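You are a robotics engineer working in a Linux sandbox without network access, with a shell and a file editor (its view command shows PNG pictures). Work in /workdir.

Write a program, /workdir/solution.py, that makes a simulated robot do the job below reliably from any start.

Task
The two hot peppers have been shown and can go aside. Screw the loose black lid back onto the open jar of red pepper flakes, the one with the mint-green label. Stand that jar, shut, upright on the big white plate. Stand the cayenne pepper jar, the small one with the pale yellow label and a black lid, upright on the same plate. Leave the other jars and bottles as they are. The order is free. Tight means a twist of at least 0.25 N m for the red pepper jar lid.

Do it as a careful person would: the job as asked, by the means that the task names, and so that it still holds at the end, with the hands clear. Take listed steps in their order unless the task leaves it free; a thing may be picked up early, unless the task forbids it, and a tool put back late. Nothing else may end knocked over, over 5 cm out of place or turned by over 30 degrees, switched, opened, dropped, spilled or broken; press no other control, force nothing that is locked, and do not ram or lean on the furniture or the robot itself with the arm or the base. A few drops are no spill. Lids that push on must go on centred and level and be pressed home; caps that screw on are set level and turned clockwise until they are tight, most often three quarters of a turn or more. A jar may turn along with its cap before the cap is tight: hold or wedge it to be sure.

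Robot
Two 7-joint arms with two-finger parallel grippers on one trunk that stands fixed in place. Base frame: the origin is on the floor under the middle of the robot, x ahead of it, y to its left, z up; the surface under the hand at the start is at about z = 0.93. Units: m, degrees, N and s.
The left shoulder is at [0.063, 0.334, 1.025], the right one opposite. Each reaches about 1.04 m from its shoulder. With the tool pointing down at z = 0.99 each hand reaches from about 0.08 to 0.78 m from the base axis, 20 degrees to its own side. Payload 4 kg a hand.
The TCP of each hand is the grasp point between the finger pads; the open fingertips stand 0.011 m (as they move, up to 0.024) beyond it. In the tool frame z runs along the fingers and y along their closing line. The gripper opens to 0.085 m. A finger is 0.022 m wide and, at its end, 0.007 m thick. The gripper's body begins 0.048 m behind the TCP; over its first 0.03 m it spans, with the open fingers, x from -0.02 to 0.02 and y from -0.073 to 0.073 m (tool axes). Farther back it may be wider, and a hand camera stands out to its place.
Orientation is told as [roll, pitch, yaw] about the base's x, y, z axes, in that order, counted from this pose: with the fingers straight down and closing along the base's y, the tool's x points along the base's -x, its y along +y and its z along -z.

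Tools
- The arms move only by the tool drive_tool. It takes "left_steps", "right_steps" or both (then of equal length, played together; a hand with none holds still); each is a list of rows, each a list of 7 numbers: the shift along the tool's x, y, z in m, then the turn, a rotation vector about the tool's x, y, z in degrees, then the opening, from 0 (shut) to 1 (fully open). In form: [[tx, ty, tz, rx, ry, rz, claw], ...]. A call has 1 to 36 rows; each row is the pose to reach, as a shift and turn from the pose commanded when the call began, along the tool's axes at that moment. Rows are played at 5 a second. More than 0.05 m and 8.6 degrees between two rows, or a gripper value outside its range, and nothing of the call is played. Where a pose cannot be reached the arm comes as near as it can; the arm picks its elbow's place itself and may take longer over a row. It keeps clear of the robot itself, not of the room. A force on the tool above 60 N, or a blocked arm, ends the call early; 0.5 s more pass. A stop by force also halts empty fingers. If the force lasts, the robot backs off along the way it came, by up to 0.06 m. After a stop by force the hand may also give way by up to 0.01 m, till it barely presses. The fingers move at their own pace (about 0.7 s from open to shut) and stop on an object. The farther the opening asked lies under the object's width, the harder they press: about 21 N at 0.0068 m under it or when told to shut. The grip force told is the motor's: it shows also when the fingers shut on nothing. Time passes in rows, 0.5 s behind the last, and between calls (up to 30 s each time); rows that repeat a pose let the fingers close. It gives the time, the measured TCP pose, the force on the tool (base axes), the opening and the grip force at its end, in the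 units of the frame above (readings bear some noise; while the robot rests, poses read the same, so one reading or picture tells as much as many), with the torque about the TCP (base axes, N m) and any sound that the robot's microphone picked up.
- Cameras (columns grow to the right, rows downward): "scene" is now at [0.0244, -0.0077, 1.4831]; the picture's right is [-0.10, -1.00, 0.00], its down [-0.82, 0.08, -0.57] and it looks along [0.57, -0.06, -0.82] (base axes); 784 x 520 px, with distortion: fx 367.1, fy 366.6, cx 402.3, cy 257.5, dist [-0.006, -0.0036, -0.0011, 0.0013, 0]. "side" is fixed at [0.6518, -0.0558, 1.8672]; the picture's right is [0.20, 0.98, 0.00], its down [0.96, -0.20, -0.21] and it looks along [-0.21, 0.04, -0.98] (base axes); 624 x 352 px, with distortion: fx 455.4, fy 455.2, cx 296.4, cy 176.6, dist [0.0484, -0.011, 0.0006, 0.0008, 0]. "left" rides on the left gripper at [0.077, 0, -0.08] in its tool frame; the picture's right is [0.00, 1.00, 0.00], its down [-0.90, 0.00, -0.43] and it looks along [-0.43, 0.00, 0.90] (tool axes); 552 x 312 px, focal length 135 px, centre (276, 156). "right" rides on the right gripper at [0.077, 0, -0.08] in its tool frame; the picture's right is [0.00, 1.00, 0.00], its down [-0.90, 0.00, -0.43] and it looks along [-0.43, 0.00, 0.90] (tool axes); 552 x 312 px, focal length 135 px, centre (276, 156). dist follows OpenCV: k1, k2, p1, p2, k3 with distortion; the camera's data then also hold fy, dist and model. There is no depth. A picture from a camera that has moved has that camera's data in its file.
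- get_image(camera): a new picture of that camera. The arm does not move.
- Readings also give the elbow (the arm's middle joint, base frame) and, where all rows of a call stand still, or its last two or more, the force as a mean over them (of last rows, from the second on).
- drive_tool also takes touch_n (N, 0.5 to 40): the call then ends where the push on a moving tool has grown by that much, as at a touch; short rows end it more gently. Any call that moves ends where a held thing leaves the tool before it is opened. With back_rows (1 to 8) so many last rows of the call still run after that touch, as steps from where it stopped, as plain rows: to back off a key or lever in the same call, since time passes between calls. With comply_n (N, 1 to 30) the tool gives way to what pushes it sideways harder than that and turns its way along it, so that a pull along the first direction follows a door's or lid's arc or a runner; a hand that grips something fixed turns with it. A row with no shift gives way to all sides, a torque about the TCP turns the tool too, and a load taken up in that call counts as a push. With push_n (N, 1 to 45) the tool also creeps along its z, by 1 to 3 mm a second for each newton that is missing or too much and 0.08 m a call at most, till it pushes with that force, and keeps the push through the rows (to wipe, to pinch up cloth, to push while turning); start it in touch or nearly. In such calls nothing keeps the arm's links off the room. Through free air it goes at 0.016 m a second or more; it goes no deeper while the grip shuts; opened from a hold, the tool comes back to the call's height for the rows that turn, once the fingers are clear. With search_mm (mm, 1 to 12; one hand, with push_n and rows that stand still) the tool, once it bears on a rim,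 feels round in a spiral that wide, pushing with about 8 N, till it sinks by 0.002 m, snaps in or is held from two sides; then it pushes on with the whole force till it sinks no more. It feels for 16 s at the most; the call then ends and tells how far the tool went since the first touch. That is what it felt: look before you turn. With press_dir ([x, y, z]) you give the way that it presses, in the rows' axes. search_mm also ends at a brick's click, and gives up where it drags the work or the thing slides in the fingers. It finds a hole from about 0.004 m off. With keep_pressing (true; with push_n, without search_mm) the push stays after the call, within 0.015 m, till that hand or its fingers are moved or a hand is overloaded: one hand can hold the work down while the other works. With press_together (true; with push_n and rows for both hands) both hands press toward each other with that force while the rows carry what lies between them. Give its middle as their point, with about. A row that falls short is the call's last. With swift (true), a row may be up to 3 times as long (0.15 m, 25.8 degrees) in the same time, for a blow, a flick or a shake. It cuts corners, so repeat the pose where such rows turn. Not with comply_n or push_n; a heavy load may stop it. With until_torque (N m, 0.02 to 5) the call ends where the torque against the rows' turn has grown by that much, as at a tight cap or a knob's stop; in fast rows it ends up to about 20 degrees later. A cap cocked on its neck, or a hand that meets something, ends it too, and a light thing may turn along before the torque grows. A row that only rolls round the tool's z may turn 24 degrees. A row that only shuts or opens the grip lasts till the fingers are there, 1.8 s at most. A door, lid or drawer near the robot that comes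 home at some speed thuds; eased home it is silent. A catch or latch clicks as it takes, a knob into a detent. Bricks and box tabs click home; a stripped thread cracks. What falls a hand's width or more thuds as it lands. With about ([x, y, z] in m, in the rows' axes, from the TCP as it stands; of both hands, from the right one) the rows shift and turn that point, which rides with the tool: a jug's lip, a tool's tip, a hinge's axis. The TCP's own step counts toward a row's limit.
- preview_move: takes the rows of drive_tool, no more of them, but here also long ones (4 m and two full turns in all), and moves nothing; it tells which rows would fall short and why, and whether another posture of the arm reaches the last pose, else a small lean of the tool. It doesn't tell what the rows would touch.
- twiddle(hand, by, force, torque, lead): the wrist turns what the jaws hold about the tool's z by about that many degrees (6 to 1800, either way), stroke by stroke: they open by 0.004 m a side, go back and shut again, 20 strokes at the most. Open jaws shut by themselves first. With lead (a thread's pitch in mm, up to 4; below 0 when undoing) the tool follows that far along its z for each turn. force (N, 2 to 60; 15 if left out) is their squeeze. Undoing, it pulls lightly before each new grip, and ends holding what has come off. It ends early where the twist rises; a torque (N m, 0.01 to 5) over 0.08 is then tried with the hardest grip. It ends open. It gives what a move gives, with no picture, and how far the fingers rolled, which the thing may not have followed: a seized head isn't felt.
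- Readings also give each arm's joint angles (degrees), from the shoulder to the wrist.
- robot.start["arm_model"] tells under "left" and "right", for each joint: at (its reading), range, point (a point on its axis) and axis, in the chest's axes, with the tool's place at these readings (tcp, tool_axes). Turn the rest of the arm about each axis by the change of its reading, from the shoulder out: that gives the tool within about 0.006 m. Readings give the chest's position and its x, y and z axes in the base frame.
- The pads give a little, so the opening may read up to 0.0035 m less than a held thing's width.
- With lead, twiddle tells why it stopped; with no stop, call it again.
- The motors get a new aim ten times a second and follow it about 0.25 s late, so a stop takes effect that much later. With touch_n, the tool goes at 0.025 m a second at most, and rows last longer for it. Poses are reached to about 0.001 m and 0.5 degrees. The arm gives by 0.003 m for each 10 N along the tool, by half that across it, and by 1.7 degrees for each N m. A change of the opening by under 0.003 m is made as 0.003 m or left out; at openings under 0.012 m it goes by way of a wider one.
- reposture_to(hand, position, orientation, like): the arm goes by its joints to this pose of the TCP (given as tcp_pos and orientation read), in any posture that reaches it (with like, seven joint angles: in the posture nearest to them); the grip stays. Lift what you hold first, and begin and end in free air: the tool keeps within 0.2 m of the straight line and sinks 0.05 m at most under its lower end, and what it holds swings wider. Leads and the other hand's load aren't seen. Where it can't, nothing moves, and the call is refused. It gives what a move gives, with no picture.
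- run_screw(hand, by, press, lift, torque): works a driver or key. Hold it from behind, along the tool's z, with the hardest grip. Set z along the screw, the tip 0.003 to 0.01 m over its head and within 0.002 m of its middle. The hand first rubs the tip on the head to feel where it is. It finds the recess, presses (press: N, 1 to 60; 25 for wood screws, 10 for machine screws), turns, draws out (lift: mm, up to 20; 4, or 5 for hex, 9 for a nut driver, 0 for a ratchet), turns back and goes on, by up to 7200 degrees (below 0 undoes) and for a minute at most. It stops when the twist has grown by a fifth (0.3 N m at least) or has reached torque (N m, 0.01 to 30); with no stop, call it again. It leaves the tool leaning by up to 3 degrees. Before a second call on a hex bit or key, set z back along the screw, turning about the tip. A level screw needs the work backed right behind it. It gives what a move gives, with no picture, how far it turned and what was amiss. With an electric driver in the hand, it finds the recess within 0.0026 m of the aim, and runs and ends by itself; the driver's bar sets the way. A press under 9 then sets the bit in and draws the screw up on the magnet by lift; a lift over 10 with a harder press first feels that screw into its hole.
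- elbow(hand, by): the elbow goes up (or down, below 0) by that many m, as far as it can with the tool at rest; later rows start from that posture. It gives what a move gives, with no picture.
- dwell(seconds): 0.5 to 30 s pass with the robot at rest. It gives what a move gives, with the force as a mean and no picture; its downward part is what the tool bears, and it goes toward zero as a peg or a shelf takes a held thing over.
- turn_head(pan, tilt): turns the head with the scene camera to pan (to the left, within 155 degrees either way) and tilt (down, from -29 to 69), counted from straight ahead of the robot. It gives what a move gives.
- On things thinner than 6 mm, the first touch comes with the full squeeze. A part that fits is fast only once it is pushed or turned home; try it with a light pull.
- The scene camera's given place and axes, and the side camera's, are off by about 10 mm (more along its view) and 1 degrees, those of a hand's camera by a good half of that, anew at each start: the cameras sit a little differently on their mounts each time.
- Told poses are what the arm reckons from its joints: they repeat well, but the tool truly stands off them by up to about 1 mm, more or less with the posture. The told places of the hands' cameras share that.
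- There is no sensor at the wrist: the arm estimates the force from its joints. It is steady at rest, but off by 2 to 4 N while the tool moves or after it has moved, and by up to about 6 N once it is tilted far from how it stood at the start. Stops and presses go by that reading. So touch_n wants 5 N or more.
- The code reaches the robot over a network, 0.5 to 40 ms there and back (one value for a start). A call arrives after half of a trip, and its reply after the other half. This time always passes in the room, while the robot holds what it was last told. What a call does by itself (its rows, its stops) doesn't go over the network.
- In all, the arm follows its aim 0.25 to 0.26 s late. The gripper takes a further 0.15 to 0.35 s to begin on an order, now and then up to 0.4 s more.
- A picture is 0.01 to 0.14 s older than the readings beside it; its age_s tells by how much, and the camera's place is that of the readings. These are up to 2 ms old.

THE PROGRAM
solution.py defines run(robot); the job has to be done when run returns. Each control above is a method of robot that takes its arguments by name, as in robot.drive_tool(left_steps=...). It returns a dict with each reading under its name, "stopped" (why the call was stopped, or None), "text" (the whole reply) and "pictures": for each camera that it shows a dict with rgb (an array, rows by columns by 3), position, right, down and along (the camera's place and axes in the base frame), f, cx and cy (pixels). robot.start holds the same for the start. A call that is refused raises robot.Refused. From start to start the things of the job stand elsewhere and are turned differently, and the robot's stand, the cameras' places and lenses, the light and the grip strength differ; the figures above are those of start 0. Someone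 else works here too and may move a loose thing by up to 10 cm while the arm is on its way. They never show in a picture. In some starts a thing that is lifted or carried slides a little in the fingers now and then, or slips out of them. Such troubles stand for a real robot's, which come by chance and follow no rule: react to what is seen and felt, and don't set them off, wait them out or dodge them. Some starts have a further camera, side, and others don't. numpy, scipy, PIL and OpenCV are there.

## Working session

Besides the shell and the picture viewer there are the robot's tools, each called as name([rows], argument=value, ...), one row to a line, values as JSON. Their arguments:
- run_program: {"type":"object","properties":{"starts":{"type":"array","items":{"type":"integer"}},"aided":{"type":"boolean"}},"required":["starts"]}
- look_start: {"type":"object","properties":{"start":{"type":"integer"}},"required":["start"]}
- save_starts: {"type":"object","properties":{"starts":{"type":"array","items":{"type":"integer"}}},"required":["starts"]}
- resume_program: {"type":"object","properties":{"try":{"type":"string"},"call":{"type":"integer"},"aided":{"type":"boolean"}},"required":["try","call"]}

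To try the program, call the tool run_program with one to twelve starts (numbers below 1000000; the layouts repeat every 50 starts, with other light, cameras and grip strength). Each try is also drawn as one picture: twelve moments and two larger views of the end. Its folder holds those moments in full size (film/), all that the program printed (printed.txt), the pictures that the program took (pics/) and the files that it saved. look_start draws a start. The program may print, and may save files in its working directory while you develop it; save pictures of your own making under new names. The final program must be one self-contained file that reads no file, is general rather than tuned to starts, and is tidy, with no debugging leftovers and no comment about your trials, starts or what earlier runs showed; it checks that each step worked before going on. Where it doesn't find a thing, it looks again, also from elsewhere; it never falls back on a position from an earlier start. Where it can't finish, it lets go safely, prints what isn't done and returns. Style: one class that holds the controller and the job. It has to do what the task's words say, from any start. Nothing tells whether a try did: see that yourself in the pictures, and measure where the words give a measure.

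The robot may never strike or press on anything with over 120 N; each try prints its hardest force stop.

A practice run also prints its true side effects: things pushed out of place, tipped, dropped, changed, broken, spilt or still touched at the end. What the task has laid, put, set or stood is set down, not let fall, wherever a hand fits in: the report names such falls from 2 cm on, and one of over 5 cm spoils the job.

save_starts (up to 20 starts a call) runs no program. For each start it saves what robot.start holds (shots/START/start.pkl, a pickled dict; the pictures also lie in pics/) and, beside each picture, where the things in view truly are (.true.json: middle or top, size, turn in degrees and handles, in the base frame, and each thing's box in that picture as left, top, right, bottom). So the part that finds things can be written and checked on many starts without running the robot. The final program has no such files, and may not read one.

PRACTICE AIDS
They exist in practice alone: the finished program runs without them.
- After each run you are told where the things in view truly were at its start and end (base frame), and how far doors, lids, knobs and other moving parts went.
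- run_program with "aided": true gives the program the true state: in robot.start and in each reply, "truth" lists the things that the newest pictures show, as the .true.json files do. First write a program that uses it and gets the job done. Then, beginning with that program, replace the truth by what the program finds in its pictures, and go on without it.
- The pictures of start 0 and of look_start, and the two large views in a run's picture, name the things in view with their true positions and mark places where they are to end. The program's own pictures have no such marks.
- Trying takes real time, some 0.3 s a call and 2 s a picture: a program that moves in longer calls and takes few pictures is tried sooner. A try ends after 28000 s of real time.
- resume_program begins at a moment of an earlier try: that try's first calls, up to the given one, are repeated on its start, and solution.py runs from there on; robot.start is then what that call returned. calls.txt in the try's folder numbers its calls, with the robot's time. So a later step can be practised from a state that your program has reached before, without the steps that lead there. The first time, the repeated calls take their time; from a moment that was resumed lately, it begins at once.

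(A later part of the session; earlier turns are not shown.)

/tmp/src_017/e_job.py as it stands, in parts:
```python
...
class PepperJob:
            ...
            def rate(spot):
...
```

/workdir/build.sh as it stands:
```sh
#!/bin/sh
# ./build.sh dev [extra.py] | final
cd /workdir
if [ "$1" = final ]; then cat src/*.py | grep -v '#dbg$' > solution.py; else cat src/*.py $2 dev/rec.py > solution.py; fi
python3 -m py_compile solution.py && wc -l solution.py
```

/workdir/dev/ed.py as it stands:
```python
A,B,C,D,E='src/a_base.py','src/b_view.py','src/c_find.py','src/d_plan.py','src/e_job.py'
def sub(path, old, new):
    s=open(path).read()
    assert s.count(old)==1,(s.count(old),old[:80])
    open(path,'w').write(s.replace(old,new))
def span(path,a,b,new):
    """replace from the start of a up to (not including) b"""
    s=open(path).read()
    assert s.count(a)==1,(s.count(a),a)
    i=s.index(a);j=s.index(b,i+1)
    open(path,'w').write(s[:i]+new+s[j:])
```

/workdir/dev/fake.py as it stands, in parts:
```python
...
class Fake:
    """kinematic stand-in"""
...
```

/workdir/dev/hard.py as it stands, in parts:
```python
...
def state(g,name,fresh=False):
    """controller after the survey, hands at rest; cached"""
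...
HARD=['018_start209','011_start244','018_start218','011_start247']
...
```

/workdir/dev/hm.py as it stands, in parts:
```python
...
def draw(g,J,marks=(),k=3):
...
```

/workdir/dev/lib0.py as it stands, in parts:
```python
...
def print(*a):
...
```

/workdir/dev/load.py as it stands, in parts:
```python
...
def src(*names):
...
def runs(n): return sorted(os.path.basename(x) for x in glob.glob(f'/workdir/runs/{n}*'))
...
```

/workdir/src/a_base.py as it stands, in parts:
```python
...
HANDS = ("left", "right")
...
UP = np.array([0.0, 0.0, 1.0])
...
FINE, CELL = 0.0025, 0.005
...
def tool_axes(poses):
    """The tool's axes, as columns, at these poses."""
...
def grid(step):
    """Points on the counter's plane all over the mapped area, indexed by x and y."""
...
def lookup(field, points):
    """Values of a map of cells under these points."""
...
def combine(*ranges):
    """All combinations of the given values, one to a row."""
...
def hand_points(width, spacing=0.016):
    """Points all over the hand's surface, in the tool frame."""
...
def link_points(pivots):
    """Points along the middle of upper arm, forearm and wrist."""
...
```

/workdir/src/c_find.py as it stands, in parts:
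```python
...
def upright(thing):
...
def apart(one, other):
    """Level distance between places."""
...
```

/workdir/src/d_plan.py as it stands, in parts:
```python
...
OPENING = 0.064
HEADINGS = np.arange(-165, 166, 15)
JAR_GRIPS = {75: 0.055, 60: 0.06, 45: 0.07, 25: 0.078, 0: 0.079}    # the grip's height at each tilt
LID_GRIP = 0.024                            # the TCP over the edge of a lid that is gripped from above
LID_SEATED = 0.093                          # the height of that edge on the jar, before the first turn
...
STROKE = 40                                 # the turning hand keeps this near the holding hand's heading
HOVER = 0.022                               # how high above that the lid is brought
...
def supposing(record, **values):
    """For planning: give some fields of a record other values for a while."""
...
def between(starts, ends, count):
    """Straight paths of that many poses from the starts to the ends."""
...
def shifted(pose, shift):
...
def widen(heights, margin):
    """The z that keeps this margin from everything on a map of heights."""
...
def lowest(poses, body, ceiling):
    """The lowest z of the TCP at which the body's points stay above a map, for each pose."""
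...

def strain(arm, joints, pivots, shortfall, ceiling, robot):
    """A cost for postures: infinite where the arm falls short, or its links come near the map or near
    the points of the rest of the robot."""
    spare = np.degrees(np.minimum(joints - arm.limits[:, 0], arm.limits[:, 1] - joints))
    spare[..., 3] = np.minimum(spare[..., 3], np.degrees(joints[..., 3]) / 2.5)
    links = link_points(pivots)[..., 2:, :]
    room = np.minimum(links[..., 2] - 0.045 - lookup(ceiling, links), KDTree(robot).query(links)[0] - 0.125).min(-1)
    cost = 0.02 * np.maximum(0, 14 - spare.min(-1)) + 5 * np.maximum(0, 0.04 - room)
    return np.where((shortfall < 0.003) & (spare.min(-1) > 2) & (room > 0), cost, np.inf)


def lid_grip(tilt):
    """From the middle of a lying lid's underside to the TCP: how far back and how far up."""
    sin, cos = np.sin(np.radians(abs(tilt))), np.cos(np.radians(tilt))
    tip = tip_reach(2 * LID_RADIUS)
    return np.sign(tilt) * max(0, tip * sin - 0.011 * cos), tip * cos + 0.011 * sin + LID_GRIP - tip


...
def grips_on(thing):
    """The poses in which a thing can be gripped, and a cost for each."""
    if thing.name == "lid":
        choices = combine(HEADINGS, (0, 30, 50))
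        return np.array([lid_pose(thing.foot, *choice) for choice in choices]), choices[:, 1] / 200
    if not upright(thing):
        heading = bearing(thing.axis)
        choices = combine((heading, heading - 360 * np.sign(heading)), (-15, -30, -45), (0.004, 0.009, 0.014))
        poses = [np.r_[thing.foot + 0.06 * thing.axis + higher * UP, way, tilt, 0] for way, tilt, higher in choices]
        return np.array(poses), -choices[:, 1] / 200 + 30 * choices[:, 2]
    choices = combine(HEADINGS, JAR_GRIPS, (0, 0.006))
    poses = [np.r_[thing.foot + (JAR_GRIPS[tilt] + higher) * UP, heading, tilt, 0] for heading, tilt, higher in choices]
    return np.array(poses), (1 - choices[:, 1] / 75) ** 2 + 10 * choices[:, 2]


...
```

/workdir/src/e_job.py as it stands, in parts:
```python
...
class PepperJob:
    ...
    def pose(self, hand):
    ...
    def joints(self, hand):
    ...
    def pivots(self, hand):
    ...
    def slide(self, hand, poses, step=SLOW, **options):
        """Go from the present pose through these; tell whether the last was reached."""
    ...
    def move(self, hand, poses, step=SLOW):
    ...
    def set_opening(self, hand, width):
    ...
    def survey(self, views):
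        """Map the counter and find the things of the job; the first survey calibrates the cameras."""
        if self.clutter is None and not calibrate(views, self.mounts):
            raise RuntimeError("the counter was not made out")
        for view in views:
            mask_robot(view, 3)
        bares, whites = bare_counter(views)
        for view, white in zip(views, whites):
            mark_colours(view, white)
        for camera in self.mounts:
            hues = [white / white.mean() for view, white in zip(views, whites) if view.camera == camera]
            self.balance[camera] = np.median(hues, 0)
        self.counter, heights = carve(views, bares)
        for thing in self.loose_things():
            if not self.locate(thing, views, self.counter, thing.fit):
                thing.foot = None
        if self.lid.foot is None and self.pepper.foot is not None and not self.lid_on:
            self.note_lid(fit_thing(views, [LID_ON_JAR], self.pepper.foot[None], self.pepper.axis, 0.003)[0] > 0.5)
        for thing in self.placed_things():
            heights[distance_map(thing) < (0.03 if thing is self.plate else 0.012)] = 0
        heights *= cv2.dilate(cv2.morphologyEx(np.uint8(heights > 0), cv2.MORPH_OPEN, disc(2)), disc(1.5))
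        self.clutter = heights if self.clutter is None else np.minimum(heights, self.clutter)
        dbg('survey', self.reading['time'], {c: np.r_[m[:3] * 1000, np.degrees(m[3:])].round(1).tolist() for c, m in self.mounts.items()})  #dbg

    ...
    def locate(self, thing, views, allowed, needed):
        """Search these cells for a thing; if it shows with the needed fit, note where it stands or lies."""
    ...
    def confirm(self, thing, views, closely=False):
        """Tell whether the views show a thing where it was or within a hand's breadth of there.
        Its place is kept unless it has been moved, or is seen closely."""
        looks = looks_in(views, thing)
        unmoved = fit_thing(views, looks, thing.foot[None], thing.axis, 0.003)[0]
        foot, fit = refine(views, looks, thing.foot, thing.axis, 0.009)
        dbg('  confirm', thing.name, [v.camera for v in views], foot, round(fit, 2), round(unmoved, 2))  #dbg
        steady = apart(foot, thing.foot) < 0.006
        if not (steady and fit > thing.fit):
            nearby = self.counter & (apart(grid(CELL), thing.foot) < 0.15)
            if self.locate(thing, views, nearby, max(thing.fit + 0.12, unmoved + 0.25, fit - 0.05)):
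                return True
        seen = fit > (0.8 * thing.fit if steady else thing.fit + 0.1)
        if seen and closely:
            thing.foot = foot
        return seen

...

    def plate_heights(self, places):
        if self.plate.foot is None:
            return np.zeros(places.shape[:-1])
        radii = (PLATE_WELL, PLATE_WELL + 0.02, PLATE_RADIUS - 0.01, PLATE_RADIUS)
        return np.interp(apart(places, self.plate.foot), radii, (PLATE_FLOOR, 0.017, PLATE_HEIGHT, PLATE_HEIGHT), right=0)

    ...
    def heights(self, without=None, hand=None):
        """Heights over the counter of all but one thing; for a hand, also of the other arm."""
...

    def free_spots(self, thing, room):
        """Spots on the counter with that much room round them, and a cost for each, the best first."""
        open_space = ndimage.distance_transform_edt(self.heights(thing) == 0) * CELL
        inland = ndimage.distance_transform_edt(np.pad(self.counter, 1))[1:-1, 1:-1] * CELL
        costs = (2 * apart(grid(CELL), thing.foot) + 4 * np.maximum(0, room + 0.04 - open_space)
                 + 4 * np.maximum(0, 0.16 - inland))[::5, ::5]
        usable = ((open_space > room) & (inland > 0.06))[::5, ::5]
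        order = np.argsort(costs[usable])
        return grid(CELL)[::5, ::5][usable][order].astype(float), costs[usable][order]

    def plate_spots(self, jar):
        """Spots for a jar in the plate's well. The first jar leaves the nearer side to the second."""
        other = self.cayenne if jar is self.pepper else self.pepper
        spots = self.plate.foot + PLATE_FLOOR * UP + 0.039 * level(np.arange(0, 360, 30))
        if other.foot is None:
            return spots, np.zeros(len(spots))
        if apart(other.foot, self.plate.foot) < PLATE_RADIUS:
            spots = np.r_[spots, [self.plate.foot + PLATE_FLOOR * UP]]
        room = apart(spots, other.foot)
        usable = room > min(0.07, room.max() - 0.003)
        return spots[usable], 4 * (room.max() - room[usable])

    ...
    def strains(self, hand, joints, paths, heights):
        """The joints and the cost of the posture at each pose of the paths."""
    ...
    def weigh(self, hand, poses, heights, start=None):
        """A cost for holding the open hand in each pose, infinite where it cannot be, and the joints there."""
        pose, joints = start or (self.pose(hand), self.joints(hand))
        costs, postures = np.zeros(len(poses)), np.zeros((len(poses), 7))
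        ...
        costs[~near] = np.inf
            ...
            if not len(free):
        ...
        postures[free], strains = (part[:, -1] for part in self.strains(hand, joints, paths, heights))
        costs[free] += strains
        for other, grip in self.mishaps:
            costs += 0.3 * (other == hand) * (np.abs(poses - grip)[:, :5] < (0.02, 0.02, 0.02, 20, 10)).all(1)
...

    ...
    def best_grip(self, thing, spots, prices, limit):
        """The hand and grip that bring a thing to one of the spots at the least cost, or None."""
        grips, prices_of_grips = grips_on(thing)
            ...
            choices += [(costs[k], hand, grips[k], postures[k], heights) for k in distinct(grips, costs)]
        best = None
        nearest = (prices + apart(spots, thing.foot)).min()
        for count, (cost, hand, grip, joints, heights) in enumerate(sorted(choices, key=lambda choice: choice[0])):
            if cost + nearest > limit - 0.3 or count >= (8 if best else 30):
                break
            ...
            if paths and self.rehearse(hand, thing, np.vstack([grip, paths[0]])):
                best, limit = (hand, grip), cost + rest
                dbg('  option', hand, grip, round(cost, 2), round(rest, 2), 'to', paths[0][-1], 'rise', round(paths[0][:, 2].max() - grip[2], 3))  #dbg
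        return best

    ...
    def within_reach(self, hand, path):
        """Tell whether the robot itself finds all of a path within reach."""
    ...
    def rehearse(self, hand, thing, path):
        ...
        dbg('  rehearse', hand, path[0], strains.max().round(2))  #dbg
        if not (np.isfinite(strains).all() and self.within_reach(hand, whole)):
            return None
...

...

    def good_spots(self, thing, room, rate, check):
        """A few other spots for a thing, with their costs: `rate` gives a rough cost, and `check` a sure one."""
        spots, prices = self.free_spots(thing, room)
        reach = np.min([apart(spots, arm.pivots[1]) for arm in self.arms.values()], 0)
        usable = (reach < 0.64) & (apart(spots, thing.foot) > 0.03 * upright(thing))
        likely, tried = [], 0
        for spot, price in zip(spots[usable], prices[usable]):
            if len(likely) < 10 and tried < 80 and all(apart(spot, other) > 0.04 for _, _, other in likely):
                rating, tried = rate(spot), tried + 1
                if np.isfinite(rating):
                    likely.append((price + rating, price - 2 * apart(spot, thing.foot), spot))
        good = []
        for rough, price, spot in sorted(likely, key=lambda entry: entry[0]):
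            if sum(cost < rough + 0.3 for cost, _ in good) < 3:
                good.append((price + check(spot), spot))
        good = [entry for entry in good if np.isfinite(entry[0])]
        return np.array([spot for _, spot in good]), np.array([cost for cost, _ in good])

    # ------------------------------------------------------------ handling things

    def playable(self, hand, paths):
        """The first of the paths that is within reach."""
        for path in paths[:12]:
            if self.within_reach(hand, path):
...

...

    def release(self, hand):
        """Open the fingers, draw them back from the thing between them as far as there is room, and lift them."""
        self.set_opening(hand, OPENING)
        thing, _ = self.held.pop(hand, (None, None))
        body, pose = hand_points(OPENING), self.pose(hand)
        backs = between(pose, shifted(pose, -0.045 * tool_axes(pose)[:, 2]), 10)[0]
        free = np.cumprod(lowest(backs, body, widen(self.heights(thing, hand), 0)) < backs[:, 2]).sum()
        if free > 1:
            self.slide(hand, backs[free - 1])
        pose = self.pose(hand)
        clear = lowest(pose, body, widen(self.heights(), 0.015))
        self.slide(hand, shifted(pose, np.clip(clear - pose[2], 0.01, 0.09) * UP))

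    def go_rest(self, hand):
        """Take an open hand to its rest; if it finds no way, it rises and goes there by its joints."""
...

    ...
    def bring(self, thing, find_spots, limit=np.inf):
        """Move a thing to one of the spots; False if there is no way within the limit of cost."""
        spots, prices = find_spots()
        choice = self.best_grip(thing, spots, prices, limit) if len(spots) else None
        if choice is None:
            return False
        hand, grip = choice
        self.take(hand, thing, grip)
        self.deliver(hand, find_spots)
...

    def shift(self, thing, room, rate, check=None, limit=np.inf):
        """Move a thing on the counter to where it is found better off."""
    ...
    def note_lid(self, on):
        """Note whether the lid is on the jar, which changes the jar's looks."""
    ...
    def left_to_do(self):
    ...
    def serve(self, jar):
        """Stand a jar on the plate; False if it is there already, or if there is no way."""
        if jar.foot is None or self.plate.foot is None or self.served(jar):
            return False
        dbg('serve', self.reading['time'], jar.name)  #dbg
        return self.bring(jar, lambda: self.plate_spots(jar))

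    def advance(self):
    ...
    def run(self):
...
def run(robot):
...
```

```bash
cd /workdir && cat > /tmp/e5.py <<'EOF'
import sys;sys.path.insert(0,'dev')
from ed import *
sub(E,'''            nearby = self.counter & (apart(grid(CELL), thing.foot) < 0.15)
''','''            nearby = self.vacant() & (apart(grid(CELL), thing.foot) < 0.15)
''')
sub(E,'''            if not self.locate(thing, views, self.counter, thing.fit):
''','''            if not self.locate(thing, views, self.counter if thing.foot is None else self.vacant(), thing.fit):
''')
sub(E,'''    def plate_heights(''','''    def vacant(self):
        """The cells of the counter on which none of the other things stands."""
        return self.counter & (self.clutter < 0.04)

    def plate_heights(''')
EOF
python3 /tmp/e5.py; cat > dev/dry.py <<'EOF'
"""kinematic dry run of the planner: dry.py RUN [verbosity]"""
import sys;sys.path.insert(0,'dev')
from hard import *
from fake import Fake
g=src();globals().update({k:v for k,v in g.items() if not k.startswith('__')})
name=runs(sys.argv[1])[0];verb=len(sys.argv)>2
J=state(g,name);t0=time.time()
def dbg(*a):
    if verb and not str(a[0]).startswith(('  hold','  grip')) or not str(a[0]).startswith(' '): print('%4d'%(time.time()-t0),' '.join(' '.join(map(str,a)).split())[:230],flush=True)
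g['dbg']=dbg
F=Fake(g,dict(J.robot.start,**J.reading));F.r['time']=0;J.robot=F;J.reading=F.r
F.r.update(left_width=.064,right_width=.064,left_grasp_force=0,right_grasp_force=0)
def lower(hand,pose,beyond): J.move(hand,pose);return True
def seat(hand): J.move(hand,shifted(J.pose(hand),-HOVER*UP))
def screw(hand,heading):
    for s in (-STROKE,STROKE,-STROKE): J.move(hand,np.r_[J.pose(hand)[:3],heading+s,0,0])
    J.note_lid(True)
g['refine']=lambda v,l,f,a,r=0:(f,1);g['looks_in']=lambda *a:None
vars(J).update(look=lambda *c:[None],confirm=lambda *a,**k:True,anything_moved=lambda v:False,has_slid=lambda *a:False,seen_slide=lambda *a:(np.zeros(3),0),
  gripping=lambda h:J.opening[h]==0,lower=lower,seat_lid=seat,screw=screw,take_stock=lambda t:None,begin=lambda:None)
J.run();print('END',J.left_to_do(),round(time.time()-t0))
EOF
sed -i "s/^HARD=.*/HARD=['018_start209','021_start294','018_start218','021_start297']/" dev/hard.py; sed -i "s/        print('   rep'.*/        pass/" dev/fake.py
(timeout 500 python3 dev/dry.py 018_start209 > /tmp/d9.txt 2>&1 &) ; timeout 500 python3 dev/dry.py 021_start294 > /tmp/d44.txt 2>&1; sleep 20; head -40 /tmp/d9.txt; echo; head -40 /tmp/d44.txt
```

```text
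   0 capping 0 inf None None
   7 shift 0 red pepper jar [[0.63, 0.1, 1.68]]
   7 serve 0 cayenne jar
   9 capping 0 inf None None
  16 shift 0 red pepper jar [[0.63, 0.1, 1.68]]
  18 take 0 left red pepper jar [ 0.323 0.035 1. -90. 45. 0. ]
  20 carry 0 [ 0.323 0.035 1. -90. 45. 0. 0.355 0.129 1.149 -90. 45. 0. 0.627 0.102 1. -90. 45. 0. ] rise 0.149
  21 capping 0 1.5 right [ 0.627 0.102 0.985 105. 75. 0. ]
  29 shift 0 red pepper jar None
  30 shift 0 lid None
  30 serve 0 cayenne jar
  30 capping 0 1.5 right [ 0.627 0.102 0.985 105. 75. 0. ]
  35 shift 0 red pepper jar None
  36 shift 0 lid None
  37 capping 0 1.5 right [ 0.627 0.102 0.985 105. 75. 0. ]
  42 shift 0 red pepper jar None
  43 shift 0 lid None
  43 serve 0 cayenne jar
  43 capping 0 1.5 right [ 0.627 0.102 0.985 105. 75. 0. ]
  48 shift 0 red pepper jar None
  50 shift 0 lid None
  50 capping 0 1.5 right [ 0.627 0.102 0.985 105. 75. 0. ]
  56 shift 0 red pepper jar None
  57 shift 0 lid None
  57 serve 0 cayenne jar
  57 capping 0 1.5 right [ 0.627 0.102 0.985 105. 75. 0. ]
  63 shift 0 red pepper jar None
  64 shift 0 lid None
Not done: screwing the lid onto the red pepper jar
Not done: standing the red pepper jar on the plate
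Not done: standing the cayenne jar on the plate
END ['screwing the lid onto the red pepper jar', 'standing the red pepper jar on the plate', 'standing the cayenne jar on the plate'] 65

   0 capping 0 inf None None
   4 shift 0 red pepper jar None
   4 serve 0 cayenne jar
   5 take 0 left cayenne jar [ 0.603 -0.182 1.008 -15. 25. 0. ]
   6 carry 0 [ 0.603 -0.182 1.008 -15. 25. 0. 0.772 0.096 1.027 -15. 25. 0. 0.821 0.134 1.015 -15. 25. 0. ] rise 0.037
   6 capping 0 inf None None
  11 shift 0 red pepper jar [[0.6, 0.1, 1.63]]
  12 capping 0 inf None None
  17 shift 0 red pepper jar [[0.6, 0.1, 1.63]]
  17 take 0 left red pepper jar [ 0.295 0.037 1. -90. 45. 0. ]
  18 carry 0 [ 0.295 0.037 1. -90. 45. 0. 0.209 0.19 1.007 -115. 45. 0. 0.603 0.102 1. -120. 45. 0. ] rise 0.167
   short left [0.618 0.13  1.096] [  0.  60.  -6.  16. -41. 117. 100.]
  21 TROUBLE 0 the left hand finds no way
Trouble: the left hand finds no way
   short left [0.639 0.134 1.105] [  1.  70.  -7.   2. -44. 117.  87.]
   short left [0.67  0.106 1.089] [  1.  71.  -8.   2. -46. 117.  84.]
  22 TROUBLE 0 the left hand finds no way
Trouble: the left hand finds no way
   short left [0.678 0.13  1.091] [ -2.  72.  -8.   2. -48. 117.  83.]
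  22 capping 0 1.41 right [ 0.603 0.102 0.99 105. 75. 0. ]
  27 shift 0 red pepper jar [[0.58, 0.08, 1.53]]
  28 shift 0 lid None
  28 capping 0 1.41 right [ 0.603 0.102 0.99 105. 75. 0. ]
  32 shift 0 red pepper jar [[0.58, 0.08, 1.53]]
  33 shift 0 lid None
  34 capping 0 1.41 right [ 0.603 0.102 0.99 105. 75. 0. ]
  38 shift 0 red pepper jar [[0.58, 0.08, 1.53]]
  39 shift 0 lid None
  39 capping 0 1.41 right [ 0.603 0.102 0.99 105. 75. 0. ]
  44 shift 0 red pepper jar [[0.58, 0.08, 1.53]]
  45 shift 0 lid None
  45 capping 0 1.41 right [ 0.603 0.102 0.99 105. 75. 0. ]
  50 shift 0 red pepper jar [[0.58, 0.08, 1.53]]
  51 shift 0 lid None
  52 capping 0 1.41 right [ 0.603 0.102 0.99 105. 75. 0. ]
  57 shift 0 red pepper jar [[0.58, 0.08, 1.53]]
  58 shift 0 lid None
Not done: screwing the lid onto the red pepper jar
Not done: standing the red pepper jar on the plate
END ['screwing the lid onto the red pepper jar', 'standing the red pepper jar on the plate'] 58
```

```bash
cd /workdir && cat > dev/t20.py <<'EOF'
import sys;sys.path.insert(0,'dev')
from hard import *
g=src();g['dbg']=lambda *a:None
globals().update({k:v for k,v in g.items() if not k.startswith('__')})
for name,th in ((HARD[0],'cayenne'),(HARD[0],'pepper'),(HARD[1],'pepper'),(HARD[3],'pepper'),(HARD[2],'pepper')):
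    J=state(g,name);T=getattr(J,th);print(name,th,T.foot)
    for h in HANDS:
        H=J.heights(T,h)
        for tilt in (-30,-15,0,15,25,35,45,52,60,68,75):
            ch=combine(np.arange(-165,166,5),(.06,.07,.08,.087))
            P=np.array([np.r_[T.foot+z*UP,hd,tilt,0] for hd,z in ch])
            c=J.weigh(h,P,H)[0].reshape(-1,4)
            ok=[(int(ch[4*i,0]),int(np.isfinite(r).argmax())) for i,r in enumerate(c) if np.isfinite(r).any()]
            if ok: print('  ',h,tilt,' '.join('%d%s'%(a,'abcd'[b]) for a,b in ok)[:170])
EOF
python3 dev/t20.py; python3 - <<'EOF'
import sys;sys.path.insert(0,'/workdir/dev')
from hard import *
g=src()
cv2.imwrite('/workdir/pics/v.png',np.hstack([draw(g,state(g,HARD[1]),k=5)[450:950,400:1100],draw(g,state(g,HARD[3]),k=5)[50:550,400:1100]]))
EOF
```

```text
018_start209 cayenne [0.537 0.075 0.93 ]
   left -30 75d
   left -15 -20c -15d -10d 60a 65b 70a
   left 25 -115d -110c -105c
   right 68 130a
   right 75 130a
018_start209 pepper [0.323 0.035 0.93 ]
   left -30 50c 55b 60a 65a 70a 75a 80a 85a 90a 95a 100a 105a 110a
   left -15 75a 90a
   left 45 -105a -100a -95a -90a -85a -80a -75a
   left 52 -95b -90a -85a -80a -75a
   left 60 -85d -80c
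   right -30 70b 75a 80a 85a 90a 95a 100a 105a 110a
   right -15 75a 90a
021_start294 pepper [0.295 0.037 0.93 ]
   left -30 65a 70a 75a 80a 85a 90a 95a 100a 105a 110a 115a
   left -15 80b 85a 90a 95b 100b
   left 45 -110a -105a -100a -95a -90a -85a -80a -75a -70a -65b
   left 52 -110d -105b -100a -95a -90a -85a -80b -75d
   left 60 -90c -85d
   right -30 65a 70a 75a 80a 85a 90a 95a 100a 105a 110a 115a
   right -15 80b 85a 90a 95b 100b
021_start297 pepper [0.924 0.001 0.93 ]
018_start218 pepper [0.951 0.029 0.93 ]
```

View /workdir/pics/v.png

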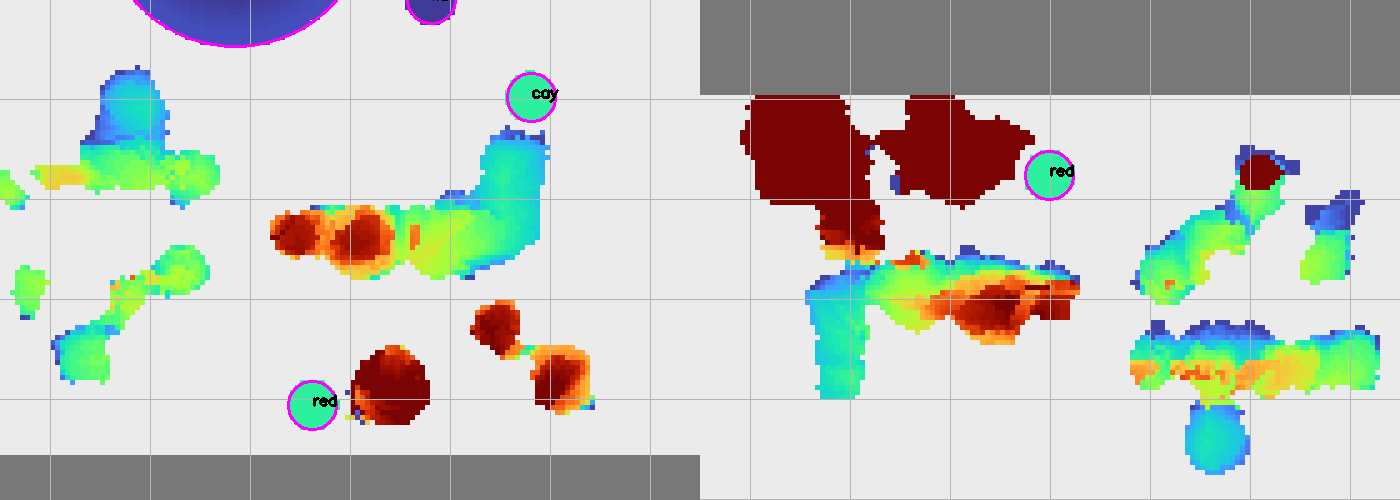

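```bash
cd /workdir && cat > /tmp/e6.py <<'EOF'
import sys;sys.path.insert(0,'dev')
from ed import *
sub(D,'''JAR_GRIPS = {75: 0.055, 60: 0.06, 45: 0.07, 25: 0.078, 0: 0.079}    # the grip's height at each tilt
''','''# The best height for a grip on a jar at each tilt, and the greatest.
JAR_GRIPS = {75: 0.055, 60: 0.06, 52: 0.066, 45: 0.07, 25: 0.078, 0: 0.079, -15: 0.079, -30: 0.078}
HIGHEST_GRIP = 0.087
''')
sub(D,'''    choices = combine(HEADINGS, JAR_GRIPS, (0, 0.006))
    poses = [np.r_[thing.foot + (JAR_GRIPS[tilt] + higher) * UP, heading, tilt, 0] for heading, tilt, higher in choices]
    return np.array(poses), (1 - choices[:, 1] / 75) ** 2 + 10 * choices[:, 2]
''','''    headings, tilts, shares = combine(np.arange(-165, 166, 7.5), JAR_GRIPS, (0, 0.25, 0.6, 1)).T
    best = np.array([JAR_GRIPS[tilt] for tilt in tilts])
    higher = shares * (HIGHEST_GRIP - best)
    poses = np.c_[thing.foot + np.outer(best + higher, UP), headings, tilts, 0 * tilts]
    return poses, np.minimum(1 - tilts / 75, 1) ** 2 + 12 * higher
''')
span(D,"def strain(","def lid_grip(",'''def strain(arm, joints, pivots, shortfall, ceiling, robot):
    """A cost for postures. It is over 1 where a joint is all but at its limit or the links come close to the map
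    or to the points of the rest of the robot, and infinite where they would touch or the arm falls short."""
    spare = np.degrees(np.minimum(joints - arm.limits[:, 0], arm.limits[:, 1] - joints))
    spare[..., 3] = np.minimum(spare[..., 3], np.degrees(joints[..., 3]) / 2)
    spare = spare.min(-1)
    links = link_points(pivots)[..., 2:, :]
    room = np.minimum(links[..., 2] - 0.045 - lookup(ceiling, links), KDTree(robot).query(links)[0] - 0.125).min(-1)
    cost = 0.02 * np.maximum(0, 14 - spare) + 5 * np.maximum(0, 0.04 - room) + ((spare < 3) | (room < 0))
    return np.where((shortfall < 0.003) & (room > -0.012), cost, np.inf)


''')
sub(E,"        costs[free] += strains\n","        costs[free] += np.where(strains < 1, strains, np.inf)\n")
sub(E,"        if not (np.isfinite(strains).all() and self.within_reach(hand, whole)):","        if strains[0, 3:].max() > 1 or not self.within_reach(hand, whole):")
sub(E,'''        """The hand and grip that bring a thing to one of the spots at the least cost, or None."""''','''        """The cost, hand and grip of the best way to bring a thing to one of the spots."""''')
sub(E,"        best = None\n        nearest","        best = np.inf, None, None\n        nearest")
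sub(E,"count >= (8 if best else 30)","count >= (10 if best[1] else 40)")
sub(E,"                best, limit = (hand, grip), cost + rest\n","                limit = cost + rest\n                best = limit, hand, grip\n")
sub(E,'''        choice = self.best_grip(thing, spots, prices, limit) if len(spots) else None
        if choice is None:
            return False
        hand, grip = choice
''','''        _, hand, grip = self.best_grip(thing, spots, prices, limit) if len(spots) else (None,) * 3
        if hand is None:
            return False
''')
span(E,"    def good_spots(","    # ------------------------------------------------------------ handling",'''    def good_spots(self, thing, room, rate, check):
        """A few other spots for a thing, with their costs: `rate` gives a rough cost, and `check` a sure one.
        They are looked for in rounds, further and further off."""
        spots, prices = self.free_spots(thing, room)
        distances = apart(spots, thing.foot)
        reach = np.min([apart(spots, arm.pivots[1]) for arm in self.arms.values()], 0)
        untried = (reach < 0.72) & (distances > 0.03 * upright(thing))
        for _ in range(4):
            likely, good = {}, {}
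            for k in np.argsort(prices + 2 * distances):
                if untried[k] and len(likely) < 10 and (apart(spots[list(likely)], spots[k]) > 0.04).all():
                    untried[k], rough = False, prices[k] + 2 * distances[k] + rate(spots[k])
                    if np.isfinite(rough):
                        likely[k] = rough
            for k in sorted(likely, key=likely.get):
                if sum(cost < likely[k] + 0.3 for cost in good.values()) < 3:
                    good[k] = prices[k] + check(spots[k])
            chosen = [k for k in good if np.isfinite(good[k])]
            if chosen:
                break
        return spots[chosen], np.array([good[k] for k in chosen])

''')
span(E,"    def free_spots(","    def plate_spots(",'''    def free_spots(self, thing, room):
        """Spots on the counter with that much room round them, and a cost for each."""
        open_space = ndimage.distance_transform_edt(self.heights(thing) == 0) * CELL
        inland = ndimage.distance_transform_edt(np.pad(self.counter, 1))[1:-1, 1:-1] * CELL
        costs = 4 * np.maximum(0, room + 0.04 - open_space) + 4 * np.maximum(0, 0.16 - inland)
        usable = np.zeros_like(self.counter)
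        usable[::5, ::5] = ((open_space > room) & (inland > 0.06))[::5, ::5]
        return grid(CELL)[usable].astype(float), costs[usable]

''')
span(E,"    def release(","    def go_rest(",'''    def release(self, hand):
        """Open the fingers, draw them back from the thing between them as far as there is room, and lift them."""
        self.set_opening(hand, OPENING)
        thing, _ = self.held.pop(hand, (None, None))
        body, pose, heights = hand_points(OPENING), self.pose(hand), self.heights(thing, hand)
        backs = between(pose, shifted(pose, -0.045 * tool_axes(pose)[:, 2]), 10)[0]
        rises = np.clip(lowest(backs, body, widen(self.heights(), 0.015)) - backs[:, 2], 0.01, 0.09)
        tops = np.array([shifted(back, rise * UP) for back, rise in zip(backs, rises)])
        paths = np.concatenate([between(pose, backs, 4), between(backs, tops, 4)], 1)
        costs = self.strains(hand, self.joints(hand), paths, heights)[1][:, 1:].max(1) - 0.05 * np.arange(10)
        costs[1:][np.cumsum(lowest(backs, body, widen(heights, 0)) > backs[:, 2])[1:] > 0] = np.inf
        self.slide(hand, paths[costs.argmin()])

''')
sub(E,'''        """Stand a jar on the plate; False if it is there already, or if there is no way."""
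''','''        """Stand a jar on the plate, or else where it can be gripped better for that.
        False if it is there already, or if there is no way."""
        def check(spot):
            with supposing(jar, foot=spot, axis=UP):
                return self.best_grip(jar, *self.plate_spots(jar), np.inf)[0]

''')
sub(E,'''        return self.bring(jar, lambda: self.plate_spots(jar))
''','''        return self.bring(jar, lambda: self.plate_spots(jar)) or self.shift(jar, 0.05, lambda spot: 1, check)
''')
EOF
python3 /tmp/e6.py
(timeout 560 python3 dev/dry.py 018_start209 > /tmp/d9.txt 2>&1 &) ; timeout 560 python3 dev/dry.py 021_start294 > /tmp/d44.txt 2>&1; sleep 20; head -40 /tmp/d9.txt; echo; head -40 /tmp/d44.txt
```

```text
   0 capping 0 inf None None
  23 shift 0 red pepper jar [[0.63, 0.1, 1.68]]
  23 serve 0 cayenne jar
  28 take 0 right cayenne jar [ 0.537 0.075 0.985 127.5 75. 0. ]
  29 carry 0 [ 0.537 0.075 0.985 127.5 75. 0. 0.717 0.085 1.022 86.25 75. 0. 0.896 0.095 0.992 45. 75. 0. ] rise 0.037
  29 capping 0 inf None None
  50 shift 0 red pepper jar [[0.63, 0.1, 1.17]]
  51 capping 0 inf None None
  72 shift 0 red pepper jar [[0.63, 0.1, 1.17]]
  83 take 0 left red pepper jar [ 0.323 0.035 1.009 90. -15. -0. ]
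  85 carry 0 [ 0.323 0.035 1.009 90. -15. 0. 0.295 0.129 1.02 90. -15. 0. 0.627 0.102 1.009 90. -15. 0. ] rise 0.142
  86 capping 0 1.18 right [ 0.627 0.102 0.985 90. 75. 0. ]
 109 shift 0 red pepper jar [[0.6, 0.13, 1.72]]
 127 shift 0 lid [[0.65, 0.33, 0.01], [0.65, 0.38, 0.0], [0.68, 0.18, 0.62]]
 132 take 0 left lid [ 0.697 -0.078 0.957 -45. 30. 0. ]
 134 carry 0 [ 0.697 -0.078 0.957 -45. 30. 0. 0.795 0.125 0.994 -52.5 30. 0. 0.652 0.329 0.957 -60. 30. 0. ] rise 0.037
 136 capping 0 0.16 right [ 0.627 0.102 0.985 90. 75. 0. ]
 136 take 0 right red pepper jar [ 0.627 0.102 0.985 90. 75. 0. ]
 137 take 0 left lid [ 0.652 0.327 0.954 90. 0. 0. ]
 137 carry 0 [ 0.652 0.327 0.954 90. -0. 0. 0.7 0.275 0.961 90. -0. 0. 0.627 0.102 1.069 90. 0. 0. ] rise 0.119
 139 serve 0 red pepper jar
 142 take 0 left red pepper jar [ 0.627 0.102 1.004 -112.5 45. 0. ]
 144 carry 0 [ 0.627 0.102 1.004 -112.5 45. 0. 0.668 0.118 1.011 -78.75 45. 0. 0.829 0.134 1.011 -45. 45. 0. ] rise 0.037
END [] 145

   0 capping 0 inf None None
  40 shift 0 red pepper jar None
  40 serve 0 cayenne jar
  42 take 0 left cayenne jar [ 0.603 -0.182 1.008 -7.5 25. 0. ]
  43 carry 0 [ 0.603 -0.182 1.008 -7.5 25. 0. 0.772 0.096 1.027 -7.5 25. 0. 0.821 0.134 1.015 -7.5 25. 0. ] rise 0.037
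  44 capping 0 inf None None
  74 shift 0 red pepper jar [[0.6, 0.1, 1.83]]
  75 capping 0 inf None None
 102 shift 0 red pepper jar [[0.6, 0.1, 1.83]]
 108 take 0 left red pepper jar [ 0.295 0.037 1.009 82.5 -15. -0. ]
 110 carry 0 [ 0.295 0.037 1.009 82.5 -15. 0. 0.329 0.13 1.025 103.75 -15. 0. 0.603 0.102 1.009 105. -15. 0. ] rise 0.142
 111 capping 0 1.69 right [ 0.603 0.102 0.99 90. 75. 0. ]
 146 shift 0 red pepper jar None
 156 shift 0 lid [[0.68, 0.3, 0.02], [0.63, 0.33, 0.03], [0.68, 0.35, 0.0]]
 158 take 0 left lid [ 0.7 -0.08 0.957 -75. 30. 0. ]
 159 carry 0 [ 0.7 -0.08 0.957 -75. 30. 0. 0.749 -0.008 0.994 -75. 30. 0. 0.677 0.304 0.957 -75. 30. 0. ] rise 0.037
 161 capping 0 0.69 right [ 0.603 0.102 0.99 90. 75. 0. ]
 161 take 0 right red pepper jar [ 0.603 0.102 0.99 90. 75. 0. ]
 162 take 0 left lid [ 0.678 0.303 0.954 90. 0. 0. ]
 163 carry 0 [ 0.678 0.303 0.954 90. 0. 0. 0.64 0.323 0.961 90. 0. 0. 0.603 0.102 1.069 90. 0. 0. ] rise 0.119
 164 serve 0 red pepper jar
 172 take 0 right red pepper jar [ 0.603 0.102 0.99 90. 60. 0. ]
 174 carry 0 [ 0.603 0.102 0.99 90. 60. 0. 0.618 0.099 0.997 75. 60. 0. 0.754 0.095 0.997 60. 60. 0. ] rise 0.037
END [] 175
```

```bash
cd /workdir && ./build.sh dev && wc -l solution.py src/*.py
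```

```text
1714 solution.py
  1714 solution.py
   184 src/a_base.py
   189 src/b_view.py
   136 src/c_find.py
   162 src/d_plan.py
   999 src/e_job.py
  3384 total
```

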